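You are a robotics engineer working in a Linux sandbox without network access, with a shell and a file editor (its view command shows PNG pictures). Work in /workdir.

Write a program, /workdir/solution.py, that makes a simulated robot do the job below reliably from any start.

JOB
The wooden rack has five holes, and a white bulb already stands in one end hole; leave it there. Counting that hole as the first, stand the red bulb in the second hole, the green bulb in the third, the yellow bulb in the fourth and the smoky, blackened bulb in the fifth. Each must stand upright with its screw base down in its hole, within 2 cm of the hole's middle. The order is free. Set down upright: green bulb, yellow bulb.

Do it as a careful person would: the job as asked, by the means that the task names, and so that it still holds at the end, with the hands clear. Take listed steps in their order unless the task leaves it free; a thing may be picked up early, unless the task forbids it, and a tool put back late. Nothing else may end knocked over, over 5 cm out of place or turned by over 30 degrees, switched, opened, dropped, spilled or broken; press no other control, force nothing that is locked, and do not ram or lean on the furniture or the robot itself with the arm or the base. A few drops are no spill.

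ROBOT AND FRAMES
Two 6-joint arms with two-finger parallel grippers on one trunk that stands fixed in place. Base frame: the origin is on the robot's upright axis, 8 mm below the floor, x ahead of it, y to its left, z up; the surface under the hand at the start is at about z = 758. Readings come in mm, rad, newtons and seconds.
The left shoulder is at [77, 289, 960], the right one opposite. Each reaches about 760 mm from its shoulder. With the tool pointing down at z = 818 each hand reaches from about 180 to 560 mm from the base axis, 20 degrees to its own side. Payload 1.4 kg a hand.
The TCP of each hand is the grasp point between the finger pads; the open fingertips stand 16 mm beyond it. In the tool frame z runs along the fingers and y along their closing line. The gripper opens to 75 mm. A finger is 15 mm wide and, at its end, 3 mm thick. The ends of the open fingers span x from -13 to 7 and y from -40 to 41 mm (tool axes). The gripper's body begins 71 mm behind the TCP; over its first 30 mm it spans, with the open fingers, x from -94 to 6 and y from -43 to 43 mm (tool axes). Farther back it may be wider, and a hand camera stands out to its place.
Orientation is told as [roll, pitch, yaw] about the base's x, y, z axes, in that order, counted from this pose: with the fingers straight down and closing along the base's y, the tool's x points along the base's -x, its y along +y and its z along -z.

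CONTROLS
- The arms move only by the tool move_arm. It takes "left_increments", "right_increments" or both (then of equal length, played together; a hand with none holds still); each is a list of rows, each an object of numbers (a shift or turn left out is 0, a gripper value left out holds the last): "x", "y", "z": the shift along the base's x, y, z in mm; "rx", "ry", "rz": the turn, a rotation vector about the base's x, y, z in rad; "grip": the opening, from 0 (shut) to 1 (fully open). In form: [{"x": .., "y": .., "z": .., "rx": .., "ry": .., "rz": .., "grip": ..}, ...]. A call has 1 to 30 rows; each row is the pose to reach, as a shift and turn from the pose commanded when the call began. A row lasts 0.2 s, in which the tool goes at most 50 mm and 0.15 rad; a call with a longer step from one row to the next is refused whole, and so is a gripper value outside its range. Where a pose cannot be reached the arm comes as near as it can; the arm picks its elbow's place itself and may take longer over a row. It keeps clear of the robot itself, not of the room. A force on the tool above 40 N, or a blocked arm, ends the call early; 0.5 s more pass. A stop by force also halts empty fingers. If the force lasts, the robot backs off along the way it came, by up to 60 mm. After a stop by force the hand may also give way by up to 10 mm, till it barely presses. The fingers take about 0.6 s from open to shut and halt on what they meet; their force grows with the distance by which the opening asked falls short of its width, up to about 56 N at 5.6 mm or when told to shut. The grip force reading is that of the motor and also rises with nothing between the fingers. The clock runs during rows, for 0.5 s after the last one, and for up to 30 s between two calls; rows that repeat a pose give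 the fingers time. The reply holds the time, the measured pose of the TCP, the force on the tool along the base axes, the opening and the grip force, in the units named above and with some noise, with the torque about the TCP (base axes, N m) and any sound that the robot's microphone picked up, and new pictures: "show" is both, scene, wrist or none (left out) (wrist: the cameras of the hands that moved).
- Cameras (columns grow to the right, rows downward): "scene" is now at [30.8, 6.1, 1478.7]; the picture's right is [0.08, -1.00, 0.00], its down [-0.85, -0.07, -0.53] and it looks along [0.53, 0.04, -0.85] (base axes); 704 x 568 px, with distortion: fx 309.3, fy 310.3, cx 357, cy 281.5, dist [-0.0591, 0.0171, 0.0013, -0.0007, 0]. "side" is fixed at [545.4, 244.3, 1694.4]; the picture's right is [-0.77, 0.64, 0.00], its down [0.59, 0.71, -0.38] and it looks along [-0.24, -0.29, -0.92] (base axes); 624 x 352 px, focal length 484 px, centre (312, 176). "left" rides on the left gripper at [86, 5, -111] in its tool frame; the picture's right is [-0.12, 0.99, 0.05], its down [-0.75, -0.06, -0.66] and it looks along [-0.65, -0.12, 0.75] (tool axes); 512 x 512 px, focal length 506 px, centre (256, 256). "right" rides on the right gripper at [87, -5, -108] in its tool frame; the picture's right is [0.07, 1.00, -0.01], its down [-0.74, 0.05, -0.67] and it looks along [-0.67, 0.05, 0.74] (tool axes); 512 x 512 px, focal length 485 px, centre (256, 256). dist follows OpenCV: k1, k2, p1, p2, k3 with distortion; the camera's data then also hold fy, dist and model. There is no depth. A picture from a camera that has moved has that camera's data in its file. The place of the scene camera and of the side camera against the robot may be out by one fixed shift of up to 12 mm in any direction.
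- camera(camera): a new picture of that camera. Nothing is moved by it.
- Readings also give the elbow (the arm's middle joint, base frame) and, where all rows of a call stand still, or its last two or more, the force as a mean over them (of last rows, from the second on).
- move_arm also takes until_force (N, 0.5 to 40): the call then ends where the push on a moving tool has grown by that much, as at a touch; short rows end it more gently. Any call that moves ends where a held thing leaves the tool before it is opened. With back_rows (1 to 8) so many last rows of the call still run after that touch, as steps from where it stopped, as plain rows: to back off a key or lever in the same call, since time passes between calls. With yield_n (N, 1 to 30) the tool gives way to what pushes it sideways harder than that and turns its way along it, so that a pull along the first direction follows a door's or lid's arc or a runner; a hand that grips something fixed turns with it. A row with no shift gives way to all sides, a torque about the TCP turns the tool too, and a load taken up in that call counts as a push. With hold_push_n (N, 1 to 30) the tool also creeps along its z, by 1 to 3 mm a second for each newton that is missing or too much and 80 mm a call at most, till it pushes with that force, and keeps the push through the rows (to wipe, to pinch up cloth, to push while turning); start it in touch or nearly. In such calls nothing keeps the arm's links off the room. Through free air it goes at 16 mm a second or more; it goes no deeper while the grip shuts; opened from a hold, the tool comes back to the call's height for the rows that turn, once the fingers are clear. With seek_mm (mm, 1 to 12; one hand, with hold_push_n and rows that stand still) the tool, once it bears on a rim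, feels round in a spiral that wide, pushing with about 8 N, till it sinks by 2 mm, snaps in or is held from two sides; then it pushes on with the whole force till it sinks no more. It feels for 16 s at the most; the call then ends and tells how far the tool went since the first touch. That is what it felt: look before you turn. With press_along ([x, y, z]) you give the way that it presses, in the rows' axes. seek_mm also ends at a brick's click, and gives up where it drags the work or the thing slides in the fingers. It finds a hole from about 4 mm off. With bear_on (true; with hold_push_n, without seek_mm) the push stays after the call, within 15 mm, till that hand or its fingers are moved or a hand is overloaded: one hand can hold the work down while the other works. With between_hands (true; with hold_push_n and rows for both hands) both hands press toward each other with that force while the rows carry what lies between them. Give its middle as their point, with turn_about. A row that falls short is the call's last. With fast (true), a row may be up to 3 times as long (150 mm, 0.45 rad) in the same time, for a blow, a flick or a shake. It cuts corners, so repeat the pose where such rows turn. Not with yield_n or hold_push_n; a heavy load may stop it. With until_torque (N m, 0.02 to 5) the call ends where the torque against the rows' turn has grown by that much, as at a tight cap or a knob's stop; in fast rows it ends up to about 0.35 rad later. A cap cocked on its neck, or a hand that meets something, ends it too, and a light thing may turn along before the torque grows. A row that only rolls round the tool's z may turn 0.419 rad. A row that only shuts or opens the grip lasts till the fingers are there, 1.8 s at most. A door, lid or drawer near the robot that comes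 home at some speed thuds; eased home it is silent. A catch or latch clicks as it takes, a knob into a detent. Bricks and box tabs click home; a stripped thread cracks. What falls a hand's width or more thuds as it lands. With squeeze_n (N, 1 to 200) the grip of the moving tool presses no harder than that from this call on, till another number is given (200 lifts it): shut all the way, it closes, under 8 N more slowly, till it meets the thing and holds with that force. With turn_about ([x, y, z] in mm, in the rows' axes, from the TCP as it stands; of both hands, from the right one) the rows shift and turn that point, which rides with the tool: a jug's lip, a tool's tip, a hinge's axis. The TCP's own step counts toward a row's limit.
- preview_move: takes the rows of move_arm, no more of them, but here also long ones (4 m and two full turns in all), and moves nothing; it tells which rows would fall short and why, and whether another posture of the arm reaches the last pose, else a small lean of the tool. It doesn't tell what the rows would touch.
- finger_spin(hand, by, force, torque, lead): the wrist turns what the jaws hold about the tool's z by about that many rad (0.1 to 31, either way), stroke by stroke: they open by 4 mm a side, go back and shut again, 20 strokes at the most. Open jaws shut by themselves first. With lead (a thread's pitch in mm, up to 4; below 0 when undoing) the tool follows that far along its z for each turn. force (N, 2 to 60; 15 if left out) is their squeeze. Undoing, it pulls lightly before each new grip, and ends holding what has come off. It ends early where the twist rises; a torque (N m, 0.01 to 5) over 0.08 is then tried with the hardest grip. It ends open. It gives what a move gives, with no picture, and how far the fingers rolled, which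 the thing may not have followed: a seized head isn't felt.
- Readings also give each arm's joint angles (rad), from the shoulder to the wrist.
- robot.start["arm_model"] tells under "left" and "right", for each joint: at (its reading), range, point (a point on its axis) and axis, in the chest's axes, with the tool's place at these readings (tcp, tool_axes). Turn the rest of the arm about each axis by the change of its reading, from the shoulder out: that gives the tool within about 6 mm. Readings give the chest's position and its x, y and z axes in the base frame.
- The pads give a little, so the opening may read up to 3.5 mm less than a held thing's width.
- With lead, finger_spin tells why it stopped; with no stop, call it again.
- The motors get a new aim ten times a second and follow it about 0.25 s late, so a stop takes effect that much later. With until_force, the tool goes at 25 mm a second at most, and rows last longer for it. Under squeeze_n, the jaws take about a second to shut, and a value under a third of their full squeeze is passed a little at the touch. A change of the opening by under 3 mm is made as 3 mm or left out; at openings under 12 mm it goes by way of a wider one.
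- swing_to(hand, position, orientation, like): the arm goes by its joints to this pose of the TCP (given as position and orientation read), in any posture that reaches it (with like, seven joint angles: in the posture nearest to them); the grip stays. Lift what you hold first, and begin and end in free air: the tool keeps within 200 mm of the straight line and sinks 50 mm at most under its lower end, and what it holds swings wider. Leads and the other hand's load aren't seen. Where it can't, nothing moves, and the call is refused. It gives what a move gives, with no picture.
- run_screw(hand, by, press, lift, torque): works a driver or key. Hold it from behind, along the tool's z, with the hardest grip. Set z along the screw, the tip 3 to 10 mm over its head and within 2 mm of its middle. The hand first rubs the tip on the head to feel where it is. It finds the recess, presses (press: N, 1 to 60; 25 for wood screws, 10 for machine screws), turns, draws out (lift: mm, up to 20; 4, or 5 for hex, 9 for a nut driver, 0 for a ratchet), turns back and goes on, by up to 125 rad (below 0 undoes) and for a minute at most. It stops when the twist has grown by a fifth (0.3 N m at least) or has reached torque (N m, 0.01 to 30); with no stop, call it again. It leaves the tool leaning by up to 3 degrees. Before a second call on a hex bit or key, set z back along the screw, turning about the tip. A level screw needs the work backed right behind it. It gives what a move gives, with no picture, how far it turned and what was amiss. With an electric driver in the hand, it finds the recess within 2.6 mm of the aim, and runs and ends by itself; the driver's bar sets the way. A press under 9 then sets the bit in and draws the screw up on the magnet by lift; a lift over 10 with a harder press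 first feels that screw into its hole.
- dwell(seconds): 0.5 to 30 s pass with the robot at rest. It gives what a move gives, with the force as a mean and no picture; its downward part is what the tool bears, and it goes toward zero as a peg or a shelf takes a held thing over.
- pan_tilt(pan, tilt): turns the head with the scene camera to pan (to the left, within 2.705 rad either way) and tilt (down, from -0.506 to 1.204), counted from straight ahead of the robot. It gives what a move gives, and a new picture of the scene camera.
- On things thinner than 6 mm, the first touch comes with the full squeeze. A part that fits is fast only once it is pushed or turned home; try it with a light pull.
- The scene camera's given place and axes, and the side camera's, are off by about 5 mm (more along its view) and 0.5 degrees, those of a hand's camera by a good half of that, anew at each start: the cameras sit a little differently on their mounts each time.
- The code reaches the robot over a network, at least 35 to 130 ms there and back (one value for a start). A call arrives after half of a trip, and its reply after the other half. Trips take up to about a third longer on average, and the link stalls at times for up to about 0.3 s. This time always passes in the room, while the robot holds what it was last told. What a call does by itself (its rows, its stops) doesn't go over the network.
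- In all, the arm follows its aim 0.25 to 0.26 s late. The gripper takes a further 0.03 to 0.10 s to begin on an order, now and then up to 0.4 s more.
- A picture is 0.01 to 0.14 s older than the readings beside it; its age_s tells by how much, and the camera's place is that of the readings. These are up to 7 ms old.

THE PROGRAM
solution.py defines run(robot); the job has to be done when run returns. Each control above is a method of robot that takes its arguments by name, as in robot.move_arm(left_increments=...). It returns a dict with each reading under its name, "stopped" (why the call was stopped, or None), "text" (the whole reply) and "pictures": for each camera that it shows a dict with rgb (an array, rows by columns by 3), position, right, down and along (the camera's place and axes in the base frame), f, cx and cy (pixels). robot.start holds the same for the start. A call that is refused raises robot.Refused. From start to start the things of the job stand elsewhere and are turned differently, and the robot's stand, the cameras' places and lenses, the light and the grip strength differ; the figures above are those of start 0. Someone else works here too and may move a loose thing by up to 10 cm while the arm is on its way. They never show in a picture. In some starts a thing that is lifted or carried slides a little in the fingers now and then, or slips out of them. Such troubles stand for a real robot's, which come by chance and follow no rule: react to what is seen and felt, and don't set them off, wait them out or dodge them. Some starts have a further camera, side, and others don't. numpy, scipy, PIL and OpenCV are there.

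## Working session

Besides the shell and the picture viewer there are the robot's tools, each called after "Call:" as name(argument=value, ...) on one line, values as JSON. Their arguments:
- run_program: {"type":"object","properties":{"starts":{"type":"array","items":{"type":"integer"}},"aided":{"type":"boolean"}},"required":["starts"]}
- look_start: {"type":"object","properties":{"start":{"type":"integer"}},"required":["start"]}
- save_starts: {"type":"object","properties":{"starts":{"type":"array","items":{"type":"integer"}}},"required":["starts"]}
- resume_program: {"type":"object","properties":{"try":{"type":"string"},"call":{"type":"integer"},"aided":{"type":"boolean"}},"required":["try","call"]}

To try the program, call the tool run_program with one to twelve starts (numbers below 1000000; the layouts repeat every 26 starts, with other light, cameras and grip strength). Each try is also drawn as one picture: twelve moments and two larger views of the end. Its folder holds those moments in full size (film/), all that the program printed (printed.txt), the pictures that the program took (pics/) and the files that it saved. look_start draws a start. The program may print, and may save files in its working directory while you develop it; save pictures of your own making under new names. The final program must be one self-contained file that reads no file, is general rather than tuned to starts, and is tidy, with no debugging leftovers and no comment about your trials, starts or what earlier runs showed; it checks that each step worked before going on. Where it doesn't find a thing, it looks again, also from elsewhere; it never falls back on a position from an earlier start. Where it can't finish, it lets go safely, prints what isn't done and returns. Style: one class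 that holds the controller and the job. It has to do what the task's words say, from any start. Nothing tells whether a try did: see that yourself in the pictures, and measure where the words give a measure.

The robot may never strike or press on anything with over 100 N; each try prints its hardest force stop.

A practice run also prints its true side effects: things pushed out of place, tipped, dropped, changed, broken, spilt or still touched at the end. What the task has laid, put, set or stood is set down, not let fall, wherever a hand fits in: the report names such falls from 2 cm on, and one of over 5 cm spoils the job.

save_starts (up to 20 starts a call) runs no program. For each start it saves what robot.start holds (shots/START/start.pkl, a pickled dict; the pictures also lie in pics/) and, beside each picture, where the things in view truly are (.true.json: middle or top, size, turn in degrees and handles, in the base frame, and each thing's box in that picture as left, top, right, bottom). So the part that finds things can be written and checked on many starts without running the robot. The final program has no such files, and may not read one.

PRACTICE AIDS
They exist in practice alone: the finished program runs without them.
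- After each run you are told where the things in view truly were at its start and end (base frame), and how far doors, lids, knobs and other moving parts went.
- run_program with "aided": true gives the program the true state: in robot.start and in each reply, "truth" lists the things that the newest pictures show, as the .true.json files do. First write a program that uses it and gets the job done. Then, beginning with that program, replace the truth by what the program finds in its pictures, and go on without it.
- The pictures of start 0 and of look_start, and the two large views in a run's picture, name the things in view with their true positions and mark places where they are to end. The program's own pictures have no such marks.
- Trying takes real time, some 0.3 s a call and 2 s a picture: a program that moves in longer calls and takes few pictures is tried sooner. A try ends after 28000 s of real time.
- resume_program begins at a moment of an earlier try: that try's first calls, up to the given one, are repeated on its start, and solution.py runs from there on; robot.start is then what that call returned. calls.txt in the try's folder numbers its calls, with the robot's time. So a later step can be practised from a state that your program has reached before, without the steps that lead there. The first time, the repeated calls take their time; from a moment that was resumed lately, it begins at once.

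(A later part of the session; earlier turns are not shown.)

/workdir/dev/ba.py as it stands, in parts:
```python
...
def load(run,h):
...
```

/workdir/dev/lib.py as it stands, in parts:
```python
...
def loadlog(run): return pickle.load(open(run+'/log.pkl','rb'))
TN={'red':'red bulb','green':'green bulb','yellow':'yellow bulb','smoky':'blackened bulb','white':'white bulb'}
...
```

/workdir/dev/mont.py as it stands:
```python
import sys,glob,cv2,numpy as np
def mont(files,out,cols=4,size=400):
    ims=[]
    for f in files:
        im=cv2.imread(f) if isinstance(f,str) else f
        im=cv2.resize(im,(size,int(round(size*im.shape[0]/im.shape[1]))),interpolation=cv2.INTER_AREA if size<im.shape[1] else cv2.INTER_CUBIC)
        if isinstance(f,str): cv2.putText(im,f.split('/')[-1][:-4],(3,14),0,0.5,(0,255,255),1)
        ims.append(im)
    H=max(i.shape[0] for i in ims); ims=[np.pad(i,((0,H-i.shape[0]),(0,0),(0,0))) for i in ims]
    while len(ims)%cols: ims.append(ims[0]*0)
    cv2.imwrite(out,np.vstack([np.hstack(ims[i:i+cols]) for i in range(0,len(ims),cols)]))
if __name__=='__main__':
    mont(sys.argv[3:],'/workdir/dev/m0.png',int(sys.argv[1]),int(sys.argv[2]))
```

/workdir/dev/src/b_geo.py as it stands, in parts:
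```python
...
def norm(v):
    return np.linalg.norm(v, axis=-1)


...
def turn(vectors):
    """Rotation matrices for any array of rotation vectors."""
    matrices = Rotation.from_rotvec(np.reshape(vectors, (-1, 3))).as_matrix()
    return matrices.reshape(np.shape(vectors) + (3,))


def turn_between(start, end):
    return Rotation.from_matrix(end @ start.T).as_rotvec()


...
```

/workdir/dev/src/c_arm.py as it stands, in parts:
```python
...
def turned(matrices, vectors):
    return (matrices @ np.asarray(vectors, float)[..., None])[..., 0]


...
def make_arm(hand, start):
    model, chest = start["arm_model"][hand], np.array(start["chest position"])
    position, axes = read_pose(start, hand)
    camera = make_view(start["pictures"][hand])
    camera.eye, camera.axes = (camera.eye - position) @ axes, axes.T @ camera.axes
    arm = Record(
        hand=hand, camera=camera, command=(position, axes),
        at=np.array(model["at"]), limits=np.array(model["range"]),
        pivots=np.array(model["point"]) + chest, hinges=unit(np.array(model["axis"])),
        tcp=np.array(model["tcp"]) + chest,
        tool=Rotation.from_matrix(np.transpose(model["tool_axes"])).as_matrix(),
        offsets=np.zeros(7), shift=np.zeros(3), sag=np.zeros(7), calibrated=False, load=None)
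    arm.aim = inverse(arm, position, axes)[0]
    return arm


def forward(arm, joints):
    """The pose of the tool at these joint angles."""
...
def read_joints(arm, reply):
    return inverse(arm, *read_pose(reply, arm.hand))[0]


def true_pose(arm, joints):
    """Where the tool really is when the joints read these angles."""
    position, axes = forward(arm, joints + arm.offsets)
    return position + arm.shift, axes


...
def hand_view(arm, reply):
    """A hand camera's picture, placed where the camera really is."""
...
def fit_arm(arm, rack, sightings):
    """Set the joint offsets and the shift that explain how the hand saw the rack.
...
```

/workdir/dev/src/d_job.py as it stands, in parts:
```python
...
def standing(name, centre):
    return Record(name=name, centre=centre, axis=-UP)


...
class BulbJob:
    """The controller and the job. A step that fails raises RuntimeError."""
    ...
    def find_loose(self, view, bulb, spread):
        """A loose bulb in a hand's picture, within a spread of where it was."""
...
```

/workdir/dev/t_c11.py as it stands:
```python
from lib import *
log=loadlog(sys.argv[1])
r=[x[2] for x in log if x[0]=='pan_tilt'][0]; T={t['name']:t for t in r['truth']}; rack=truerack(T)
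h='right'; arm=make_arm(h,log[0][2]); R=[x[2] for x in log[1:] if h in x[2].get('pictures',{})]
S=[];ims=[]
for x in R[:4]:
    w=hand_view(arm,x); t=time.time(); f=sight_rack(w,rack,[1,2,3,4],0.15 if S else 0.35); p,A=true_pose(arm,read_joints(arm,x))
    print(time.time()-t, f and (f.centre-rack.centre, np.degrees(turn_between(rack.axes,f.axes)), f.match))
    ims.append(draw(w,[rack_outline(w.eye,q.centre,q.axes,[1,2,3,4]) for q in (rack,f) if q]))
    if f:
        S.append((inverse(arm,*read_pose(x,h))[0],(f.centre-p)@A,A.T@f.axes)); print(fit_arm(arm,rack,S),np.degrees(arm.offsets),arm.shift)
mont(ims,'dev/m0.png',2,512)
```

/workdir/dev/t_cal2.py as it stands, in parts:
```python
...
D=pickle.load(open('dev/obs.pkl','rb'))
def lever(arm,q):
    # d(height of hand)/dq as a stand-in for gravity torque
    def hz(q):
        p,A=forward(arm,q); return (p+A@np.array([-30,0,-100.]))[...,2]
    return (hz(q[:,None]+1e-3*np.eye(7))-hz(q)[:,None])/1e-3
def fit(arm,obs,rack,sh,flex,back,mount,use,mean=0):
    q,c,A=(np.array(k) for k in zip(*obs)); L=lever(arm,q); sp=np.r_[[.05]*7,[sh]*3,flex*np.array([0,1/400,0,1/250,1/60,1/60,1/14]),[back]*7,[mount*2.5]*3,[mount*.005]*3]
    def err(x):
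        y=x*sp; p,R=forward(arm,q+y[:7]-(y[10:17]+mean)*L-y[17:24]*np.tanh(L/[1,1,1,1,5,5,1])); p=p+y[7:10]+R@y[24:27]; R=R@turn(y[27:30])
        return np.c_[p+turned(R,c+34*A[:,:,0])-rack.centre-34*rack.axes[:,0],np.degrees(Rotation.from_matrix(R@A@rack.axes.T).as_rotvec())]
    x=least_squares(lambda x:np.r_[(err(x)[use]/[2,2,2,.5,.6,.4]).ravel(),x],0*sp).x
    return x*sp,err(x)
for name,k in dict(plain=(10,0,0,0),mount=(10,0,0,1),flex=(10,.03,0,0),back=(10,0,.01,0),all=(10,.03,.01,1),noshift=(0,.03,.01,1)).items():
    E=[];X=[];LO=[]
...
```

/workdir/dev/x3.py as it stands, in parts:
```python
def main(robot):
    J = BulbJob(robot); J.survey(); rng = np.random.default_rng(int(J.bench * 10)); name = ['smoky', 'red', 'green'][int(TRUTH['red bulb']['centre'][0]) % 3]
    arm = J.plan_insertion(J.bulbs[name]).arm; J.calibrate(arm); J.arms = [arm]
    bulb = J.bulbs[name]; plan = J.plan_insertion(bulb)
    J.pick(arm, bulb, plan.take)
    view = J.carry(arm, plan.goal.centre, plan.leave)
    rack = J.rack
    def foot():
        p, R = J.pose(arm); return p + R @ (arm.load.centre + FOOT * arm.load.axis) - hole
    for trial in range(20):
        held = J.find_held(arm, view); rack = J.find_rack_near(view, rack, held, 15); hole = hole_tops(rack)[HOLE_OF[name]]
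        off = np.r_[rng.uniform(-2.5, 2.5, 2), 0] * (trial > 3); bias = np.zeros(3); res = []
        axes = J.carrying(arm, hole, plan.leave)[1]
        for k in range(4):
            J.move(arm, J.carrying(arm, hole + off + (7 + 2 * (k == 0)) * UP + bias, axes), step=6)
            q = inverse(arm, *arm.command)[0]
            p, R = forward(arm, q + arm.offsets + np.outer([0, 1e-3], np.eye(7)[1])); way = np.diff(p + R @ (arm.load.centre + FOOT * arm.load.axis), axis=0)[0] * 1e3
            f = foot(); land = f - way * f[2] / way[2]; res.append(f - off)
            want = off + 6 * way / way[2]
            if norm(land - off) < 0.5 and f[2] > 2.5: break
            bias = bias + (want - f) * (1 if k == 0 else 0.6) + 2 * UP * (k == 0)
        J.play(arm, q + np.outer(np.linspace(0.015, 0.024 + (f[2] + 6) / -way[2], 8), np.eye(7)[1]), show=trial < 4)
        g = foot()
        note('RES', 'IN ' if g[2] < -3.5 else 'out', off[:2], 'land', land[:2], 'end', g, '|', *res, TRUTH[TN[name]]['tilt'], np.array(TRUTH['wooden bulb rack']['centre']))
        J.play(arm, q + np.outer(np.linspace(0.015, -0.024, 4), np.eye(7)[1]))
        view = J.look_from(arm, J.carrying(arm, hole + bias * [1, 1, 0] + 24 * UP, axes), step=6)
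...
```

```bash
cd /workdir && cat >> dev/t_c11.py <<'EOF'
src=open('dev/t_cal2.py').read(); exec(src[src.index('def lever'):src.index('for name,k in')])
for name,k in dict(plain=(10,0,0,0),mount=(10,0,0,1),mount4=(10,0,0,4),flex=(10,.03,0,0),back=(10,0,.01,0),all=(10,.03,.01,1),noshift=(0,.03,.01,1),ns=(0,0,0,0)).items():
    y,e=fit(arm,S,rack,*k,[0,1,2,3]); print(name,np.degrees(y[:7]),y[7:10],y[10:17]*[0,400,0,250,60,60,14]*1e3,y[17:24]*1e3,y[24:27],np.degrees(y[27:])); print(e.ravel())
print(np.degrees([s[0] for s in S])); print([np.degrees(x['right_joint angles']) for x in R])
print(T['wooden bulb rack'], [x['chest position'] for x in R], [x['chest axes'] for x in R])
EOF
python dev/t_c11.py runs/010_start11 | tail -22; python dev/t_cal2.py
```

```text
plain [-1.   1.4 -0.  -5.4 14.7 -2.5 -2.4] [ 26.5  -1.3 -23. ] [0. 0. 0. 0. 0. 0. 0.] [0. 0. 0. 0. 0. 0. 0.] [0. 0. 0.] [0. 0. 0.]
[-1.8  0.6 -1.4  0.1  0.2  0.1 -5.9  1.8  2.  -0.3  0.1 -0.2 10.9 -2.5 -3.2  0.1 -1.4  0.1 -4.3  0.2  3.6 -0.5  1.3 -0.2]
mount [-1.5  0.9 -0.  -4.5 14.5 -2.5 -2.9] [ 25.7  -0.9 -17.5] [-0.  0. -0.  0.  0. -0. -0.] [-0.  0.  0. -0. -0.  0. -0.] [-3.5  1.7  5.5] [-0.1 -0.2 -0. ]
[ 1.  -1.  -1.5  0.1  0.   0.1 -4.6  2.1  2.  -0.3 -0.  -0.2  7.8 -2.  -2.8  0.3 -1.2  0.1 -5.2  1.   3.  -0.6  1.3 -0.1]
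mount4 [-2.  -0.5  0.  -1.7 13.  -2.4 -2.9] [25.4  0.   5.5] [-0.  0.  0. -0.  0. -0. -0.] [ 0. -0. -0.  0. -0. -0. -0.] [-5.7  2.7 26.3] [-0.3 -0.4 -0.5]
[ 1.7 -2.4 -1.5  0.3 -0.3  0.1 -3.9  2.7  0.8 -0.2 -0.2 -0.2  3.8 -2.5 -1.8  0.4 -1.2  0.1 -2.7  2.2  2.3 -0.6  1.2 -0.1]
flex [-1.9  0.7 -0.  -3.2 12.9 -2.5 -3.3] [ 26.7   5.1 -12. ] [ -0.   -1.5  -0.   24.5 -33.5  35.6  -4.8] [0. 0. 0. 0. 0. 0. 0.] [0. 0. 0.] [0. 0. 0.]
[-2.9 -1.8 -2.5 -0.3  0.6  0.  -6.7  1.2  0.8 -0.3 -0.2 -0.2  9.4 -1.4 -2.5  0.3 -0.7  0.2 -0.9  1.8  4.7 -0.3  0.1 -0. ]
back [-1.6  1.5  0.  -5.4 14.3 -2.5 -3. ] [ 24.3   1.9 -23.2] [ 0. -0.  0. -0.  0.  0. -0.] [-0.   1.   0.  -3.8  9.7  6.2 -0.8] [0. 0. 0.] [0. 0. 0.]
[-0.7 -1.3 -1.6 -0.1  0.   0.  -5.7  1.8  2.1 -0.4  0.1 -0.2 10.2 -1.4 -3.4  0.4 -1.3  0.2 -4.7  0.9  3.8 -0.5  1.3 -0.1]
all [-2.1  0.8 -0.  -1.7 12.  -2.3 -3.4] [27.8  3.1 -8.1] [ -0.  -13.5   0.   21.5 -41.4  21.2  -4. ] [ 0.   0.6 -0.  -1.2  8.3 -0.5  0.5] [-3.7  3.4  2.3] [-0.4 -0.2 -0.1]
[ 0.6 -1.8 -2.5 -0.1  0.5  0.  -5.5  2.3  0.5 -0.2 -0.3 -0.2  5.4 -2.7 -1.6  0.2 -0.5  0.1 -1.7  2.2  3.9 -0.3 -0.  -0.1]
noshift [-2.9  8.6 -0.  -7.4 11.2 -2.3 -4.2] [-0.  0.  0.] [ -0.  -70.6   0.   37.6 -37.9  19.9  -4.3] [ 0.   6.  -0.  -5.2  7.7  1.9  1. ] [-5.2  1.4  2.6] [-0.4 -0.1 -0.1]
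[ 0.2 -1.8 -4.5  0.2 -0.2  0.  -6.1  1.9  2.2 -0.3 -0.3 -0.2  3.4 -2.5 -5.1  0.6 -1.6  0.1 -3.   1.1  7.5 -0.6  0.  -0.2]
ns [-2.5  6.3 -0.  -6.9 11.  -2.6 -3.8] [0. 0. 0.] [0. 0. 0. 0. 0. 0. 0.] [0. 0. 0. 0. 0. 0. 0.] [0. 0. 0.] [0. 0. 0.]
[ -1.8   3.3  -4.2   0.3  -0.1  -0.   -8.1   2.1   7.5  -0.4  -0.3  -0.3   8.   -4.2 -11.2   0.3  -1.7   0.1  -6.   -2.6   9.8  -0.9   0.8  -0.4]
[[ 27.1  26.5   0.   69.6  72.2  90.5  27.2]
 [ 24.1   5.    0.  110.5  39.   89.7  -4.6]
 [ 22.   42.9   0.   51.   77.   89.7 -63.9]
 [ 21.1   2.4   0.  114.1  24.7  90.8 -51.9]]
[array([27.1, 26.5,  0. , 69.7, 72.2, 90.4, 27.2]), array([ 24.1,   5. ,   0. , 110.6,  39. ,  89.7,  -4.6]), array([ 22. ,  42.8,   0. ,  51.1,  77. ,  89.6, -63.9]), array([ 21.2,   2.4,   0. , 114.2,  24.6,  90.8, -51.8])]
{'name': 'wooden bulb rack', 'centre': [535.0, -53.0, 771.0], 'size': [340.0, 70.0, 30.0], 'yaw': -94.0, 'tilt': 1, 'foot_top_z': [755.0, 786.0]} [[-0.2, 0.0, 960.0], [-0.2, 0.0, 960.0], [-0.2, 0.0, 960.0], [-0.2, 0.0, 960.0]] [[[1.0, 0.0, 0.0], [0.0, 1.0, 0.0], [0.0, 0.0, 1.0]], [[1.0, 0.0, 0.0], [0.0, 1.0, 0.0], [0.0, 0.0, 1.0]], [[1.0, 0.0, 0.0], [0.0, 1.0, 0.0], [0.0, 0.0, 1.0]], [[1.0, 0.0, 0.0], [0.0, 1.0, 0.0], [0.0, 0.0, 1.0]]]
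plain rms [2.  1.9 1.1 0.2 0.7 0.2] held out [1.9 1.9 1.2 0.3 0.8 0.2] shift [ 1.3  0.4 -4.2] [9.4 4.3 4.1]
   off [ 0.1 -0.4 -0.   0.1  0.7  0.3 -0.1] [0.7 0.6 0.  1.1 3.9 1.3 2.3]
mount rms [1.4 1.  0.9 0.2 0.6 0.2] held out [1.4 1.7 1.1 0.3 0.8 0.2] shift [ 0.1  0.7 -3.2] [9.3 2.8 3.7]
   off [ 0.1 -0.3 -0.   0.1  0.5  0.1 -0.1] [0.6 0.7 0.  1.  3.9 1.3 2.1]
flex rms [1.6 1.4 1.  0.2 0.7 0.2] held out [1.9 1.6 1.  0.2 1.  0.2] shift [ 1.4 -0.2 -3.9] [9.4 3.4 3.2]
   flex [ 0.   2.5  0.   1.1 -1.3  4.5 -3.3] [ 0.  15.2  0.   5.1 14.8 20.3  3.8]
   off [ 0.1 -0.6  0.   0.1  0.7  0.3 -0. ] [0.6 1.1 0.  0.7 3.6 1.3 2.3]
back rms [1.9 1.4 1.1 0.2 0.7 0.2] held out [2.2 1.8 1.1 0.2 0.9 0.3] shift [ 1.1 -0.2 -3.9] [9.3 3.4 4.4]
   back [-0.  -0.2 -0.   0.   0.5  0.7 -0.2] [0.  0.5 0.  0.7 2.6 3.7 1. ]
   off [ 0.1 -0.3  0.   0.   0.6  0.3 -0. ] [0.6 0.7 0.  1.1 3.7 1.3 2.2]
all rms [1.1 0.9 0.9 0.2 0.6 0.1] held out [1.3 1.6 1.1 0.3 0.9 0.2] shift [ 0.1  0.7 -2.9] [9.2 2.6 2.5]
   flex [ 0.  -0.1  0.   2.9 -2.2 -0.1 -6.6] [ 0.  10.7  0.   4.2 11.5  5.5  4.1]
   back [-0.  -0.2  0.   0.   0.4 -1.6  0.6] [0.  0.7 0.  0.3 2.4 2.3 1.1]
   off [ 0.  -0.3  0.   0.   0.5  0.  -0.1] [0.6 0.9 0.  0.5 3.5 1.3 2.1]
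noshift rms [1.1 1.  1.3 0.2 0.6 0.1] held out [1.3 1.7 1.7 0.3 0.8 0.2] shift [0. 0. 0.] [0. 0. 0.]
   flex [ 0.  -2.7  0.   5.8 -6.5 -0.  -6.6] [ 0.  20.7  0.   7.4 15.5  5.2  4.2]
   back [-0.  -0.1 -0.   0.3  0.1 -1.6  0.6] [0.  2.2 0.  1.8 2.6 2.3 1.1]
   off [-0.1 -0.2  0.   0.5  0.2  0.  -0.2] [1.  3.1 0.  2.6 3.8 1.4 2.3]
```

```bash
cd /workdir && cat >> dev/t_c11.py <<'EOF'
D=pickle.load(open('dev/obs.pkl','rb')); D['x','right']=(arm,S,rack,rack)
def linkrot(arm,q,n):
    R=np.eye(3)
    for i in range(n): R=R@turn((q[...,i,None]-arm.at[i])*arm.hinges[i])
    return R
def fit2(arm,obs,rack,links,gain,scale,use):
    q,c,A=(np.array(k) for k in zip(*obs)); sp=np.r_[[.1]*7,np.repeat([links.get(i,0) for i in range(8)],3),[gain]*7,scale]
    def err(x):
        y=x*sp; qq=q+y[:7]+y[31:38]*(q-q.mean(0)); p,R=forward(arm,qq)
        for i in links: p=p+linkrot(arm,qq,i)@y[7+3*i:10+3*i]
        cc=c+34*A[:,:,0]; cc=cc+y[38]*(cc-[86,0,-110])
        return np.c_[p+turned(R,cc)-rack.centre-34*rack.axes[:,0],np.degrees(Rotation.from_matrix(R@A@rack.axes.T).as_rotvec())]
    x=least_squares(lambda x:np.r_[(err(x)[use]/[1,1,1,.4,.6,.3]).ravel(),x],0*sp).x
    return x*sp,err(x)
for k in [({0:10},0,0),({},0,0),({5:20},0,0),({7:20},0,0),({4:20},0,0),({5:20,7:3},0,0),({7:3},.03,0),({7:3},0,.02),({7:3},.03,.02),({0:10,7:3},.03,0)]:
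    E=[];Y=[]
    for key,(a,obs,_,tr) in D.items():
        y,e=fit2(a,obs,tr,*k,list(range(len(obs)))); E.append(e); Y.append(y)
    Y=np.array(Y); print(k,np.sqrt((np.concatenate(E)**2).mean(0)),'s11',np.sqrt((E[-1]**2).mean(0)),np.degrees(y[:7]),[y[7+3*i:10+3*i] for i in k[0]],y[31:]*100)
    if k[1] and not k[2]: print(np.c_[np.degrees(Y[:,:7]),Y[:,7:10],Y[:,28:31],Y[:,31:38]*100])
EOF
python dev/t_c11.py runs/010_start11 | tail -48
```

```text
 [ 22.   42.9   0.   51.   77.   89.7 -63.9]
 [ 21.1   2.4   0.  114.1  24.7  90.8 -51.9]]
[array([27.1, 26.5,  0. , 69.7, 72.2, 90.4, 27.2]), array([ 24.1,   5. ,   0. , 110.6,  39. ,  89.7,  -4.6]), array([ 22. ,  42.8,   0. ,  51.1,  77. ,  89.6, -63.9]), array([ 21.2,   2.4,   0. , 114.2,  24.6,  90.8, -51.8])]
{'name': 'wooden bulb rack', 'centre': [535.0, -53.0, 771.0], 'size': [340.0, 70.0, 30.0], 'yaw': -94.0, 'tilt': 1, 'foot_top_z': [755.0, 786.0]} [[-0.2, 0.0, 960.0], [-0.2, 0.0, 960.0], [-0.2, 0.0, 960.0], [-0.2, 0.0, 960.0]] [[[1.0, 0.0, 0.0], [0.0, 1.0, 0.0], [0.0, 0.0, 1.0]], [[1.0, 0.0, 0.0], [0.0, 1.0, 0.0], [0.0, 0.0, 1.0]], [[1.0, 0.0, 0.0], [0.0, 1.0, 0.0], [0.0, 0.0, 1.0]], [[1.0, 0.0, 0.0], [0.0, 1.0, 0.0], [0.0, 0.0, 1.0]]]
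({0: 10}, 0, 0) [1.9 1.8 1.1 0.3 0.7 0.2] s11 [4.7 2.5 1.3 0.5 0.9 0.2] [-1.6  0.1  0.  -9.1 19.8 -2.5 -3.1] [array([ 32.2,   5.6, -45.9])] [0. 0. 0. 0. 0. 0. 0. 0.]
({}, 0, 0) [2.2 2.2 2.7 0.3 0.9 0.2] s11 [5.5 3.2 9.  0.7 0.9 0.3] [-2.4  7.1  0.  -8.3 12.1 -2.4 -3.7] [] [0. 0. 0. 0. 0. 0. 0. 0.]
({5: 20}, 0, 0) [2.  1.8 1.7 0.3 0.8 0.2] s11 [5.2 2.7 6.3 0.1 1.7 0.3] [ 0.3 -2.   0.  -1.7 13.1 -1.8 -1.4] [array([ 25.8, -11.2, -35.8])] [0. 0. 0. 0. 0. 0. 0. 0.]
({7: 20}, 0, 0) [1.1 1.1 2.1 0.3 1.  0.2] s11 [2.  2.7 5.7 0.9 2.1 0.2] [-3.6  0.5  0.  -4.1 12.5 -2.8 -5.1] [array([ 10.8,   2.7, -30.8])] [0. 0. 0. 0. 0. 0. 0. 0.]
({4: 20}, 0, 0) [2.2 1.9 1.1 0.3 0.9 0.2] s11 [5.5 2.4 2.4 0.6 2.2 0.1] [-0.   5.7 -0.  -1.5  8.4 -2.6 -1.4] [array([ 24.1, -14.3,  27.3])] [0. 0. 0. 0. 0. 0. 0. 0.]
({5: 20, 7: 3}, 0, 0) [1.  1.1 1.5 0.3 0.8 0.2] s11 [1.7 2.7 5.  0.8 1.4 0.2] [-3.8 -4.7 -0.   0.5 13.8 -2.7 -5.3] [array([ 26.9,   9.9, -42.2]), array([ 9.9,  4.5, -0.8])] [0. 0. 0. 0. 0. 0. 0. 0.]
({7: 3}, 0.03, 0) [1.  0.9 0.9 0.3 0.7 0.1] s11 [1.6 2.4 2.2 0.7 1.  0.2] [-3.4  6.2  0.  -6.9 11.4 -2.9 -4.9] [array([ 8.5,  2.8, -2.5])] [ 0.9 -5.   0.   2.5  7.2 -0.1  0.2  0. ]
[[-2.3  5.8  0.  -7.9 12.5 -2.2 -3.7 -0.   0.   0.   2.8  0.7 -5.4 -2.6 -7.  -0.  -0.7  2.8 -3.  -0. ]
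 [-0.1  1.8  0.  -1.6  1.5  0.5 -3.3  0.  -0.  -0.  -1.4 -3.  -1.4 -4.5 -0.6 -0.   0.9  1.3  0.7 -0.2]
 [-0.  -2.1 -0.   3.4 -3.3 -0.8  0.1  0.  -0.   0.   2.6 -1.2 -1.3 -4.4  0.3 -0.  -0.6  0.7  1.2  0. ]
 [ 0.6 -4.8 -0.   7.1 -6.2 -0.8 -1.1 -0.   0.  -0.  -1.4  3.  -0.3 -0.2  0.3  0.  -2.   0.  -0.4 -0. ]
 [-0.8  2.  -0.  -1.9  3.6  0.1  0.4 -0.  -0.   0.  -2.8 -1.5 -1.3 -4.2 -1.4 -0.   0.5  0.7  1.5 -0.1]
 [-0.3  0.2 -0.   0.5  0.6 -0.2 -1.7  0.  -0.   0.  -1.2 -2.9 -1.4 -4.9 -1.2  0.   0.1  1.   1.  -0. ]
 [ 1.3 -1.5  0.   2.2 -2.2  2.5  4.6  0.  -0.   0.   0.6 -0.9 -2.2 -4.1  0.8  0.   0.1  0.9  0.9 -0. ]
 [ 1.5 -4.8 -0.   7.1 -7.7  0.9  0.9 -0.   0.  -0.   2.7 -3.  -0.7  0.   0.9  0.  -2.3 -1.2 -0.3 -0.1]
 [ 0.1  1.  -0.  -0.9  1.1  0.6 -1.5 -0.  -0.  -0.   1.8 -3.7 -0.6 -2.6 -1.2 -0.  -0.8 -1.3  1.   0. ]
 [-0.2 -3.   0.   3.8 -2.8 -1.1  4.4  0.  -0.   0.  -2.6  0.8 -1.3 -4.2  0.8  0.  -0.4  0.7  1.  -0.2]
 [ 0.4  0.1 -0.  -0.7  1.2  1.6  2.1  0.  -0.   0.  -0.5 -3.3  0.5 -0.9  0.4 -0.   0.7  0.2 -0.5  0. ]
 [ 1.5 -2.  -0.   3.2 -3.8  2.2 -2.9  0.   0.  -0.   3.4 -1.8  1.  -0.4  0.4 -0.  -1.1 -1.1 -0.6 -0. ]
 [-0.3  0.6  0.  -1.1  1.9  0.2  2.  -0.  -0.   0.   0.6 -3.2 -1.1 -3.7 -0.1 -0.   0.4 -0.   0.8  0.1]
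 [-1.   3.1 -0.  -3.6  4.7 -0.3 -1.8  0.  -0.   0.   6.3  2.1  1.5  0.  -1.6 -0.  -1.5 -2.7 -0.4 -0.2]
 [-0.3 -1.  -0.   1.5 -1.5 -1.4  0.9  0.   0.  -0.  -0.9 -2.7 -1.9 -0.9 -0.5  0.  -0.9 -0.5  0.4  0.1]
 [ 0.8 -0.2 -0.   0.5  0.5  2.4 -1.1  0.  -0.  -0.  -1.9  1.2 -0.4 -4.6 -0.4  0.   0.4  0.6  1.1 -0.1]
 [-3.4  6.2  0.  -6.9 11.4 -2.9 -4.9 -0.   0.   0.   8.5  2.8 -2.5  0.9 -5.   0.   2.5  7.2 -0.1  0.2]]
({7: 3}, 0, 0.02) [1.1 1.1 2.1 0.3 0.9 0.2] s11 [2.3 2.9 5.5 0.8 1.7 0.2] [-3.4  0.5 -0.  -4.8 13.5 -2.7 -4.9] [array([-3.5,  0.5, -9.1])] [0. 0. 0. 0. 0. 0. 0. 8.]
({7: 3}, 0.03, 0.02) [0.9 0.9 0.9 0.3 0.7 0.1] s11 [1.5 2.5 2.2 0.7 1.  0.2] [-3.5  5.5  0.  -7.1 12.4 -2.9 -4.9] [array([ 5.4,  2.5, -1.9])] [ 1.9 -3.5 -0.   3.4  7.1 -0.2  0.2  2.3]
({0: 10, 7: 3}, 0.03, 0) [0.9 0.9 0.8 0.2 0.7 0.1] s11 [1.6 2.8 1.7 0.5 0.7 0.2] [-2.7  2.1 -0.  -4.8 13.4 -2.8 -4.2] [array([ 18. ,   0.7, -16.3]), array([ 7.6,  3.7, -2.1])] [ 2.3 -2.4 -0.   1.6  5.6  0.2  0.3  0. ]
[[ -1.2   3.3   0.   -5.4  12.5  -2.2  -2.6  12.8  -5.   -5.5   3.2   1.7  -5.7  -1.5  -5.6  -0.   -1.3   2.1  -3.6   0.1]
 [  0.4   1.    0.   -1.2   1.9   0.7  -2.8   5.1   2.   -4.2  -1.1  -3.2  -1.3  -4.4  -0.2  -0.    0.7   0.8   0.7  -0.2]
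 [  0.2  -1.    0.    1.3  -2.5  -0.7   0.3  -3.7  -3.6  -2.1   2.9  -1.3  -0.5  -4.6  -0.   -0.   -0.4   0.4   1.3   0. ]
 [  0.3  -2.7   0.    3.5  -4.8  -0.9  -1.4  -8.4   2.2  -2.2  -0.9   3.3   0.3  -0.3  -0.    0.   -1.5  -0.6  -0.1  -0. ]
 [ -0.5   1.3  -0.   -1.6   4.    0.2   0.7   3.9  -1.1  -4.   -2.7  -1.2  -0.9  -4.1  -1.   -0.    0.3   0.2   1.4  -0.1]
 [ -0.3  -0.1  -0.    0.4   1.1  -0.3  -1.8   1.1  -1.   -3.2  -1.1  -3.   -1.1  -4.9  -0.9   0.    0.    0.6   1.   -0. ]
 [  1.   -0.9  -0.    0.6  -1.3   2.5   4.3  -3.6   0.7  -4.4   0.6  -1.   -1.   -4.2   0.5  -0.    0.    0.4   1.1  -0. ]
 [  0.4  -1.6   0.    2.1  -6.    0.5  -0.1 -17.3   0.3  -2.8   3.5  -2.    0.2  -0.9  -0.1   0.   -1.4  -1.2   0.7  -0.2]
 [  0.3   0.1  -0.   -0.4   1.5   0.7  -1.3   3.9   0.2  -3.9   1.7  -3.3  -0.4  -2.3  -0.7  -0.   -1.1  -1.8   0.9   0.1]
 [  0.1  -2.1  -0.    2.3  -2.2  -1.    4.6  -2.5   3.5  -1.5  -2.5   0.9  -0.6  -4.5   0.3  -0.   -0.2   0.5   1.1  -0.2]
 [  0.7  -0.3   0.    0.1   0.9   1.7   2.4   2.6  -1.4   0.8  -0.6  -3.    0.3  -0.8   0.6  -0.    0.7   0.3  -0.7   0. ]
 [  1.   -0.4   0.    1.5  -3.7   2.   -3.3  -7.8   0.1   3.4   3.5  -1.1   0.8  -0.8  -0.2   0.   -0.5  -0.6  -0.4  -0.1]
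 [ -0.2  -0.3   0.   -0.9   2.5   0.2   2.2   3.6   0.   -5.7   0.7  -2.9  -0.6  -3.6   0.3   0.    0.1  -0.7   0.8   0.1]
 [ -1.1   2.    0.   -0.9   3.2  -0.3  -1.9   3.3  -3.    4.9   5.6   2.    0.8  -0.1  -1.7  -0.   -1.9  -1.8  -0.7  -0.2]
 [  0.3  -0.5  -0.   -0.4  -0.3  -1.2   1.5   0.5  -5.6  -5.6  -0.4  -2.3  -0.9  -1.1  -0.2   0.   -0.7  -1.3   0.7   0.1]
 [  1.1  -1.    0.    1.4   0.4   2.5  -0.8   4.1   0.3  -1.7  -1.9   1.1  -0.5  -4.5  -0.    0.    0.2   0.5   1.1  -0.1]
 [ -2.7   2.1  -0.   -4.8  13.4  -2.8  -4.2  18.    0.7 -16.3   7.6   3.7  -2.1   2.3  -2.4  -0.    1.6   5.6   0.2   0.3]]
```

```bash
cd /workdir && cat dev/t_bulb.py; cat runs/007_start27/calls.txt | wc -l; ls runs/007_start27/pics | grep png | tr '\n' ' '; grep -h loose runs/010_start*/notes.txt runs/009_start*/notes.txt | cut -c1-110
```

```text
from lib import *
import lib
D=pickle.load(open('dev/obs.pkl','rb')); ims=[]
for run in sorted(glob.glob('runs/007_*')):
    log=loadlog(run); J=BulbJob(Record(start=log[0][2]))
    for h,names in (('right',['yellow','smoky','smoky']),('left',['green','red'])):
        arm=J.arms[h=='right']; R=[x[2] for x in log[1:] if h in x[2].get('pictures',{})]
        _,obs,rack,tr=D[run,h]; e=fit_arm(arm,tr,[obs[i] for i in (0,2,4,5)]); J.rack=tr; J.bench=tr.centre[2]-30
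        lib.note=lambda a,n,f: print(n[0],fmt([(norm(x[0]),x[2]) for x in f]),end=' ')
        for n,x in zip(names,R[6:]):
            T={t['name']:t for t in x['truth']}; c=np.array(T[TN[n]]['centre'])+[0,0,22.5]; t0=time.time()
            try: J.find_loose(hand_view(arm,x),standing(n,c),120)
            except RuntimeError: print('FAIL',end=' ')
    print(run[-2:],'%.1fs'%(time.time()-t0))
22
000_left.png 000_right.png 000_scene.png 000_side.png 003_scene.png 004_right.png 005_right.png 007_right.png 008_right.png 010_right.png 011_right.png 013_right.png 014_right.png 016_right.png 019_left.png 021_left.png 022_left.png 024_left.png 025_left.png 027_left.png 028_left.png 030_left.png #8 loose red (([-3.4 -0.2 -2.3] [  0.4   0.1 -57.3] 0.62) ([ 10.9  -5.3 -15.7] [  1.   52.6 -22.7] 0.29) ([-24
#9 loose red (([ 1.4 -1.   0. ] [  0.4   0.  -57.3] 0.63))
#8 loose smoky (([-0.8 -3.5  0.8] [  0.5   0.1 -57.3] 0.34) ([ 65.2 -28.3 -37. ] [  5.  -57.1  -0.9] 0.20) ([ 
#9 loose smoky (([ 1.2  0.1 -1.6] [ -0.3  -0.1 -57.3] 0.37) ([19.  15.4 -1.2] [ -0.1  -2.  -57.3] 0.10) ([-10.
#7 loose red (([-1.5  7.5 -0.6] [  1.1  -0.3 -57.3] 0.67) ([ 22.7  -6.3 -16.8] [-36.1  21.8 -38.8] 0.38) ([-45
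#8 loose red (([-0.2 -2.3 -0.7] [  1.   -0.5 -57.3] 0.66) ([-10.1  13.6  -4.1] [ -0.3   0.7 -57.3] 0.02))
#9 loose yellow (([ 0.4 -2.4  2.9] [  1.2  -0.2 -57.3] 0.79) ([ 24.4 -14.8 -25.5] [  7.9 -41.4 -38.9] 0.54) ([
#10 loose yellow (([-0.1 -0.6 -1.3] [  1.4  -0.3 -57.3] 0.79))
#12 loose yellow (([-0.2  0.  -1.5] [  1.9  -0.6 -57.3] 0.82))
#8 loose yellow (([-6.3 -6.3 -0. ] [  0.4   2.2 -57.3] 0.92) ([ -3.6  24.5 -19. ] [-27.6  35.7 -35.3] 0.65) ([
#9 loose yellow (([-1.4  3.9  0.4] [  0.6   2.2 -57.3] 0.91))
#11 loose yellow (([-0.8  1.6 -0.3] [  0.5  -0.4 -57.3] 0.80))
#7 loose yellow (([ 0.1 -3.2  1.3] [ -0.9  -0.9 -57.3] 0.55) ([  6.1  20.8 -23.7] [ 35.1  42.2 -16.5] 0.65) ([
#8 loose yellow (([ 7.4 -6.7  6.6] [-0.8 56.6 -8.9] 0.63))
#10 loose yellow (([-1.1  3.9  6.5] [ -0.4   0.3 -57.3] 0.29))
    bulb = self.find_loose(self.look_from(arm, holding(bulb.centre, axes), step=10), bulb, 8)
  File "solution.py", line 833, in find_loose
```

```bash
cd /workdir && cat > dev/t_cal3.py <<'EOF'
from lib import *
import lib
D=pickle.load(open('dev/obs.pkl','rb'))
if not os.path.exists('dev/bobs.pkl'):
  B={}; lib.note=lambda *a:0
  for run in sorted(glob.glob('runs/007_*')):
    log=loadlog(run); J=BulbJob(Record(start=log[0][2]))
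    for h,names in (('right',['yellow','smoky','smoky']),('left',['green','red'])):
        arm=J.arms[h=='right']; R=[x[2] for x in log[1:] if h in x[2].get('pictures',{})]
        _,obs,rack,tr=D[run,h]; e=fit_arm(arm,tr,[obs[i] for i in (0,2,4,5)]); J.rack=tr; J.bench=tr.centre[2]-30; B[run,h]=[]
        for n,x in zip(names,R[6:]):
            T={t['name']:t for t in x['truth']}; c=np.array(T[TN[n]]['centre'])+[0,0,22.5]
            try: b=J.find_loose(hand_view(arm,x),standing(n,c),20)
            except RuntimeError: continue
            q=read_joints(arm,x); p,A=true_pose(arm,q); B[run,h].append((q,(b.centre-p)@A,c))
  pickle.dump(B,open('dev/bobs.pkl','wb'))
B=pickle.load(open('dev/bobs.pkl','rb'))
def fit(arm,obs,rack,je,sh,mount,tcp,w):
    q,c,A=(np.array(k) for k in zip(*obs)); sp=np.r_[np.radians(je),[sh]*3,[mount]*3]
    def err(x):
        y=x*sp; p,R=forward(arm,q+y[:7])
        return np.c_[p+y[7:10]+turned(R,c+y[10:])-rack.centre,200*turn_between(rack.axes,R@A)],(p-forward(arm,q)[0]).mean(0)/tcp
    x=least_squares(lambda x:np.r_[(err(x)[0]/w).ravel(),err(x)[1],x],0*sp).x
    return x*sp,err(x)[0]
old=[1.2,1.5,0,1.8,4,2.5,3]; new=[2,4,0,5,7,2.5,4]
for k in [(old,12,0,1e9,2),(old,12,3,1e9,2),(new,10,0,1e9,2),(new,10,3,1e9,2),(new,10,3,8,2),(new,8,3,1e9,np.array([1,1,1,2,2,2])),(new,8,3,10,np.array([1,1,1,2,2,2])),(new,8,3,10,np.array([1,1,1,3,3,3]))]:
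    E=[];M=[];Y=[]
    for key,(arm,obs,rack,tr) in D.items():
        y,e=fit(arm,[obs[i] for i in (0,2,4,5)],rack,*k); M.append(norm(e).max()); Y.append(y)
        for q,c,t in B[key]:
            p,R=forward(arm,q+y[:7]); E.append((p+y[7:10]+R@(c+y[10:])-rack.centre)@rack.axes-(t-tr.centre)@tr.axes)
    E=np.array(E); print(k,np.sqrt((E**2).mean(0)),np.abs(E).max(0),'miss',np.mean(M).round(1),np.max(M).round(1))
print(np.array(Y)[:,7:])
EOF
python dev/t_cal3.py
```

```text
([1.2, 1.5, 0, 1.8, 4, 2.5, 3], 12, 0, 1000000000.0, 2) [3.3 3.6 2. ] [ 6.8 10.5  5.4] miss 4.3 7.1
([1.2, 1.5, 0, 1.8, 4, 2.5, 3], 12, 3, 1000000000.0, 2) [3.2 3.7 1.9] [ 6.1 10.4  4.6] miss 3.3 6.6
([2, 4, 0, 5, 7, 2.5, 4], 10, 0, 1000000000.0, 2) [3.4 3.9 2.7] [ 7.7 10.1  9.3] miss 4.3 6.9
([2, 4, 0, 5, 7, 2.5, 4], 10, 3, 1000000000.0, 2) [3.2 3.9 2.6] [ 7.  10.5  8.3] miss 3.3 6.1
([2, 4, 0, 5, 7, 2.5, 4], 10, 3, 8, 2) [3.3 3.6 3.4] [ 6.5 10.9 14.2] miss 3.4 7.5
([2, 4, 0, 5, 7, 2.5, 4], 8, 3, 1000000000.0, array([1, 1, 1, 2, 2, 2])) [3.1 4.2 2.4] [ 7.2 11.8  6.6] miss 3.1 4.8
([2, 4, 0, 5, 7, 2.5, 4], 8, 3, 10, array([1, 1, 1, 2, 2, 2])) [3.1 3.9 2.5] [ 6.6 11.4  8.5] miss 3.2 5.1
([2, 4, 0, 5, 7, 2.5, 4], 8, 3, 10, array([1, 1, 1, 3, 3, 3])) [3.  3.9 2.8] [ 6.7 11.4 10.8] miss 3.5 5.8
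[[ 23.5   2.2 -20.4  -0.8   3.7   9.1]
 [  5.6  -1.5  -9.2   1.   -2.3   1.8]
 [ -3.2  -4.1   0.8  -4.   -2.3   0.9]
 [ -7.7   0.4   4.6   0.2   4.1  -0.5]
 [ 18.8   5.7  -7.7   0.9  -1.8   2.3]
 [ 12.9  -3.6  -5.4   1.4  -1.8   2. ]
 [-11.2  -2.2   6.7  -1.7  -0.9  -0.1]
 [-22.8   3.   12.2  -4.5  -0.7  -1.2]
 [ -0.    5.4  -1.   -4.1  -3.8   1.2]
 [-13.4   5.5  -0.7   1.6   0.6   0.9]
 [ -6.   -3.1  -4.    0.3  -2.9   0.6]
 [-14.2   1.1   1.5  -4.5  -0.6  -0.5]
 [ -2.1  -7.3  -1.7  -1.7  -3.2   0.3]
 [  4.2  -5.2   3.3  -6.1   2.4  -0.9]
 [ -8.4  -1.   -1.3  -0.9  -2.3   0.6]
 [ -8.1   2.    0.2   0.8   1.7  -0. ]]
```

Call:
run_program(starts=[0,6,11], aided=true)

```text
start 0: the program ran to its end; ended at 322 s after 98 calls; force stops 0; side effects: none; picture: runs/011_start0/film.png
truly, at the start (base frame, mm): red bulb middle [307.0, 280.0, 810.0], turned -74.0 degrees; wooden bulb rack middle [504.0, -15.0, 773.0], turned -84.0 degrees; green bulb middle [373.0, 122.0, 810.0], turned -7.0 degrees; yellow bulb middle [398.0, -77.0, 810.0], turned -87.0 degrees; blackened bulb middle [324.0, -171.0, 810.0], turned 79.0 degrees; empty hole of the bulb rack top [517.0, -151.0, 766.0], turned -84.0 degrees; white bulb middle [491.0, 120.0, 818.0], turned -27.0 degrees; taped-off cord end middle [659.0, 122.0, 761.0], turned 98.0 degrees
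truly, at the end (base frame, mm): red bulb middle [498.0, 53.0, 818.0], turned -97.0 degrees; wooden bulb rack middle [504.0, -15.0, 773.0], turned -85.0 degrees; green bulb middle [503.0, -17.0, 818.0], turned -29.0 degrees; yellow bulb middle [510.0, -84.0, 818.0], turned -96.0 degrees; blackened bulb middle [516.0, -152.0, 818.0], turned 71.0 degrees; empty hole of the bulb rack top [517.0, -151.0, 766.0], turned -85.0 degrees; white bulb middle [491.0, 120.0, 818.0], turned -27.0 degrees; test clamp lid middle [368.0, 612.0, 794.0], turned to -0.0 degrees (shut 0.0, open 100.0); red holder tail middle [454.0, -675.0, 763.0]; black lamp holder middle [388.0, -765.0, 777.0], turned -8.0 degrees
truly, parts that move: test clamp lid turns from 0 (shut) to 100 (open) degrees: -0 at the start, -0 to -0 on the way, -0 at the end

start 6: the program ran to its end; ended at 293 s after 89 calls; force stops 0; side effects: none; picture: runs/011_start6/film.png
truly, at the start (base frame, mm): red bulb middle [436.0, 241.0, 794.0], turned -89.0 degrees; wooden bulb rack middle [592.0, -51.0, 758.0], turned -91.0 degrees; green bulb middle [476.0, 0.0, 794.0], turned 83.0 degrees; yellow bulb middle [423.0, -119.0, 794.0], turned 86.0 degrees; blackened bulb middle [398.0, -198.0, 794.0], turned 86.0 degrees; empty hole of the bulb rack top [590.0, -187.0, 751.0], turned -91.0 degrees; white bulb middle [594.0, 85.0, 803.0], turned -144.0 degrees; test clamp lid middle [474.0, 581.0, 779.0], turned to -0.0 degrees (shut 0.0, open 100.0)
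truly, at the end (base frame, mm): red bulb middle [596.0, 18.0, 803.0], turned -102.0 degrees; wooden bulb rack middle [596.0, -50.0, 758.0], turned -90.0 degrees; green bulb middle [596.0, -49.0, 803.0], turned 75.0 degrees; yellow bulb middle [598.0, -117.0, 803.0], turned 79.0 degrees; blackened bulb middle [597.0, -186.0, 803.0], turned 79.0 degrees; empty hole of the bulb rack top [597.0, -186.0, 751.0], turned -90.0 degrees; white bulb middle [593.0, 86.0, 803.0], turned -141.0 degrees; test clamp lid middle [474.0, 581.0, 779.0], turned to -0.0 degrees (shut 0.0, open 100.0); red holder tail middle [482.0, -709.0, 748.0]
truly, parts that move: test clamp lid turns from 0 (shut) to 100 (open) degrees: -0 at the start, -0 to -0 on the way, -0 at the end
Traceback (most recent call last):
  File "solution.py", line 1144, in run
    try: main(Spy(robot))
         ~~~~^^^^^^^^^^^^
  File "solution.py", line 1156, in main
    J.insert(arm, plan.leave, view); J.release(arm); J.survey()
                                                     ~~~~~~~~^^
  File "solution.py", line 804, in survey
    raise RuntimeError("the rack is not in sight")
RuntimeError: the rack is not in sight

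start 11: the program ran to its end; ended at 333 s after 102 calls; force stops 0; side effects: none; picture: runs/011_start11/film.png
truly, at the start (base frame, mm): red bulb middle [474.0, 232.0, 807.0], turned 3.0 degrees; wooden bulb rack middle [535.0, -53.0, 771.0], turned -94.0 degrees; green bulb middle [374.0, 63.0, 807.0], turned 4.0 degrees; yellow bulb middle [311.0, -183.0, 807.0], turned 89.0 degrees; blackened bulb middle [408.0, -192.0, 807.0], turned 173.0 degrees; empty hole of the bulb rack top [525.0, -188.0, 764.0], turned -94.0 degrees; white bulb middle [545.0, 83.0, 816.0], turned -3.0 degrees; test clamp lid middle [452.0, 585.0, 792.0], turned to -0.0 degrees (shut 0.0, open 100.0)
truly, at the end (base frame, mm): red bulb middle [539.0, 15.0, 816.0], turned -11.0 degrees; wooden bulb rack middle [537.0, -52.0, 771.0], turned -93.0 degrees; green bulb middle [537.0, -52.0, 816.0], turned -17.0 degrees; yellow bulb middle [534.0, -121.0, 816.0], turned 88.0 degrees; blackened bulb middle [532.0, -189.0, 816.0], turned 173.0 degrees; empty hole of the bulb rack top [531.0, -188.0, 764.0], turned -93.0 degrees; white bulb middle [541.0, 84.0, 816.0], turned 1.0 degrees; test clamp lid middle [452.0, 585.0, 792.0], turned to -0.0 degrees (shut 0.0, open 100.0); red holder tail middle [388.0, -704.0, 761.0]; black lamp holder middle [311.0, -785.0, 775.0], turned -15.0 degrees
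truly, parts that move: test clamp lid turns from 0 (shut) to 100 (open) degrees: -0 at the start, -0 to -0 on the way, -0 at the end
```

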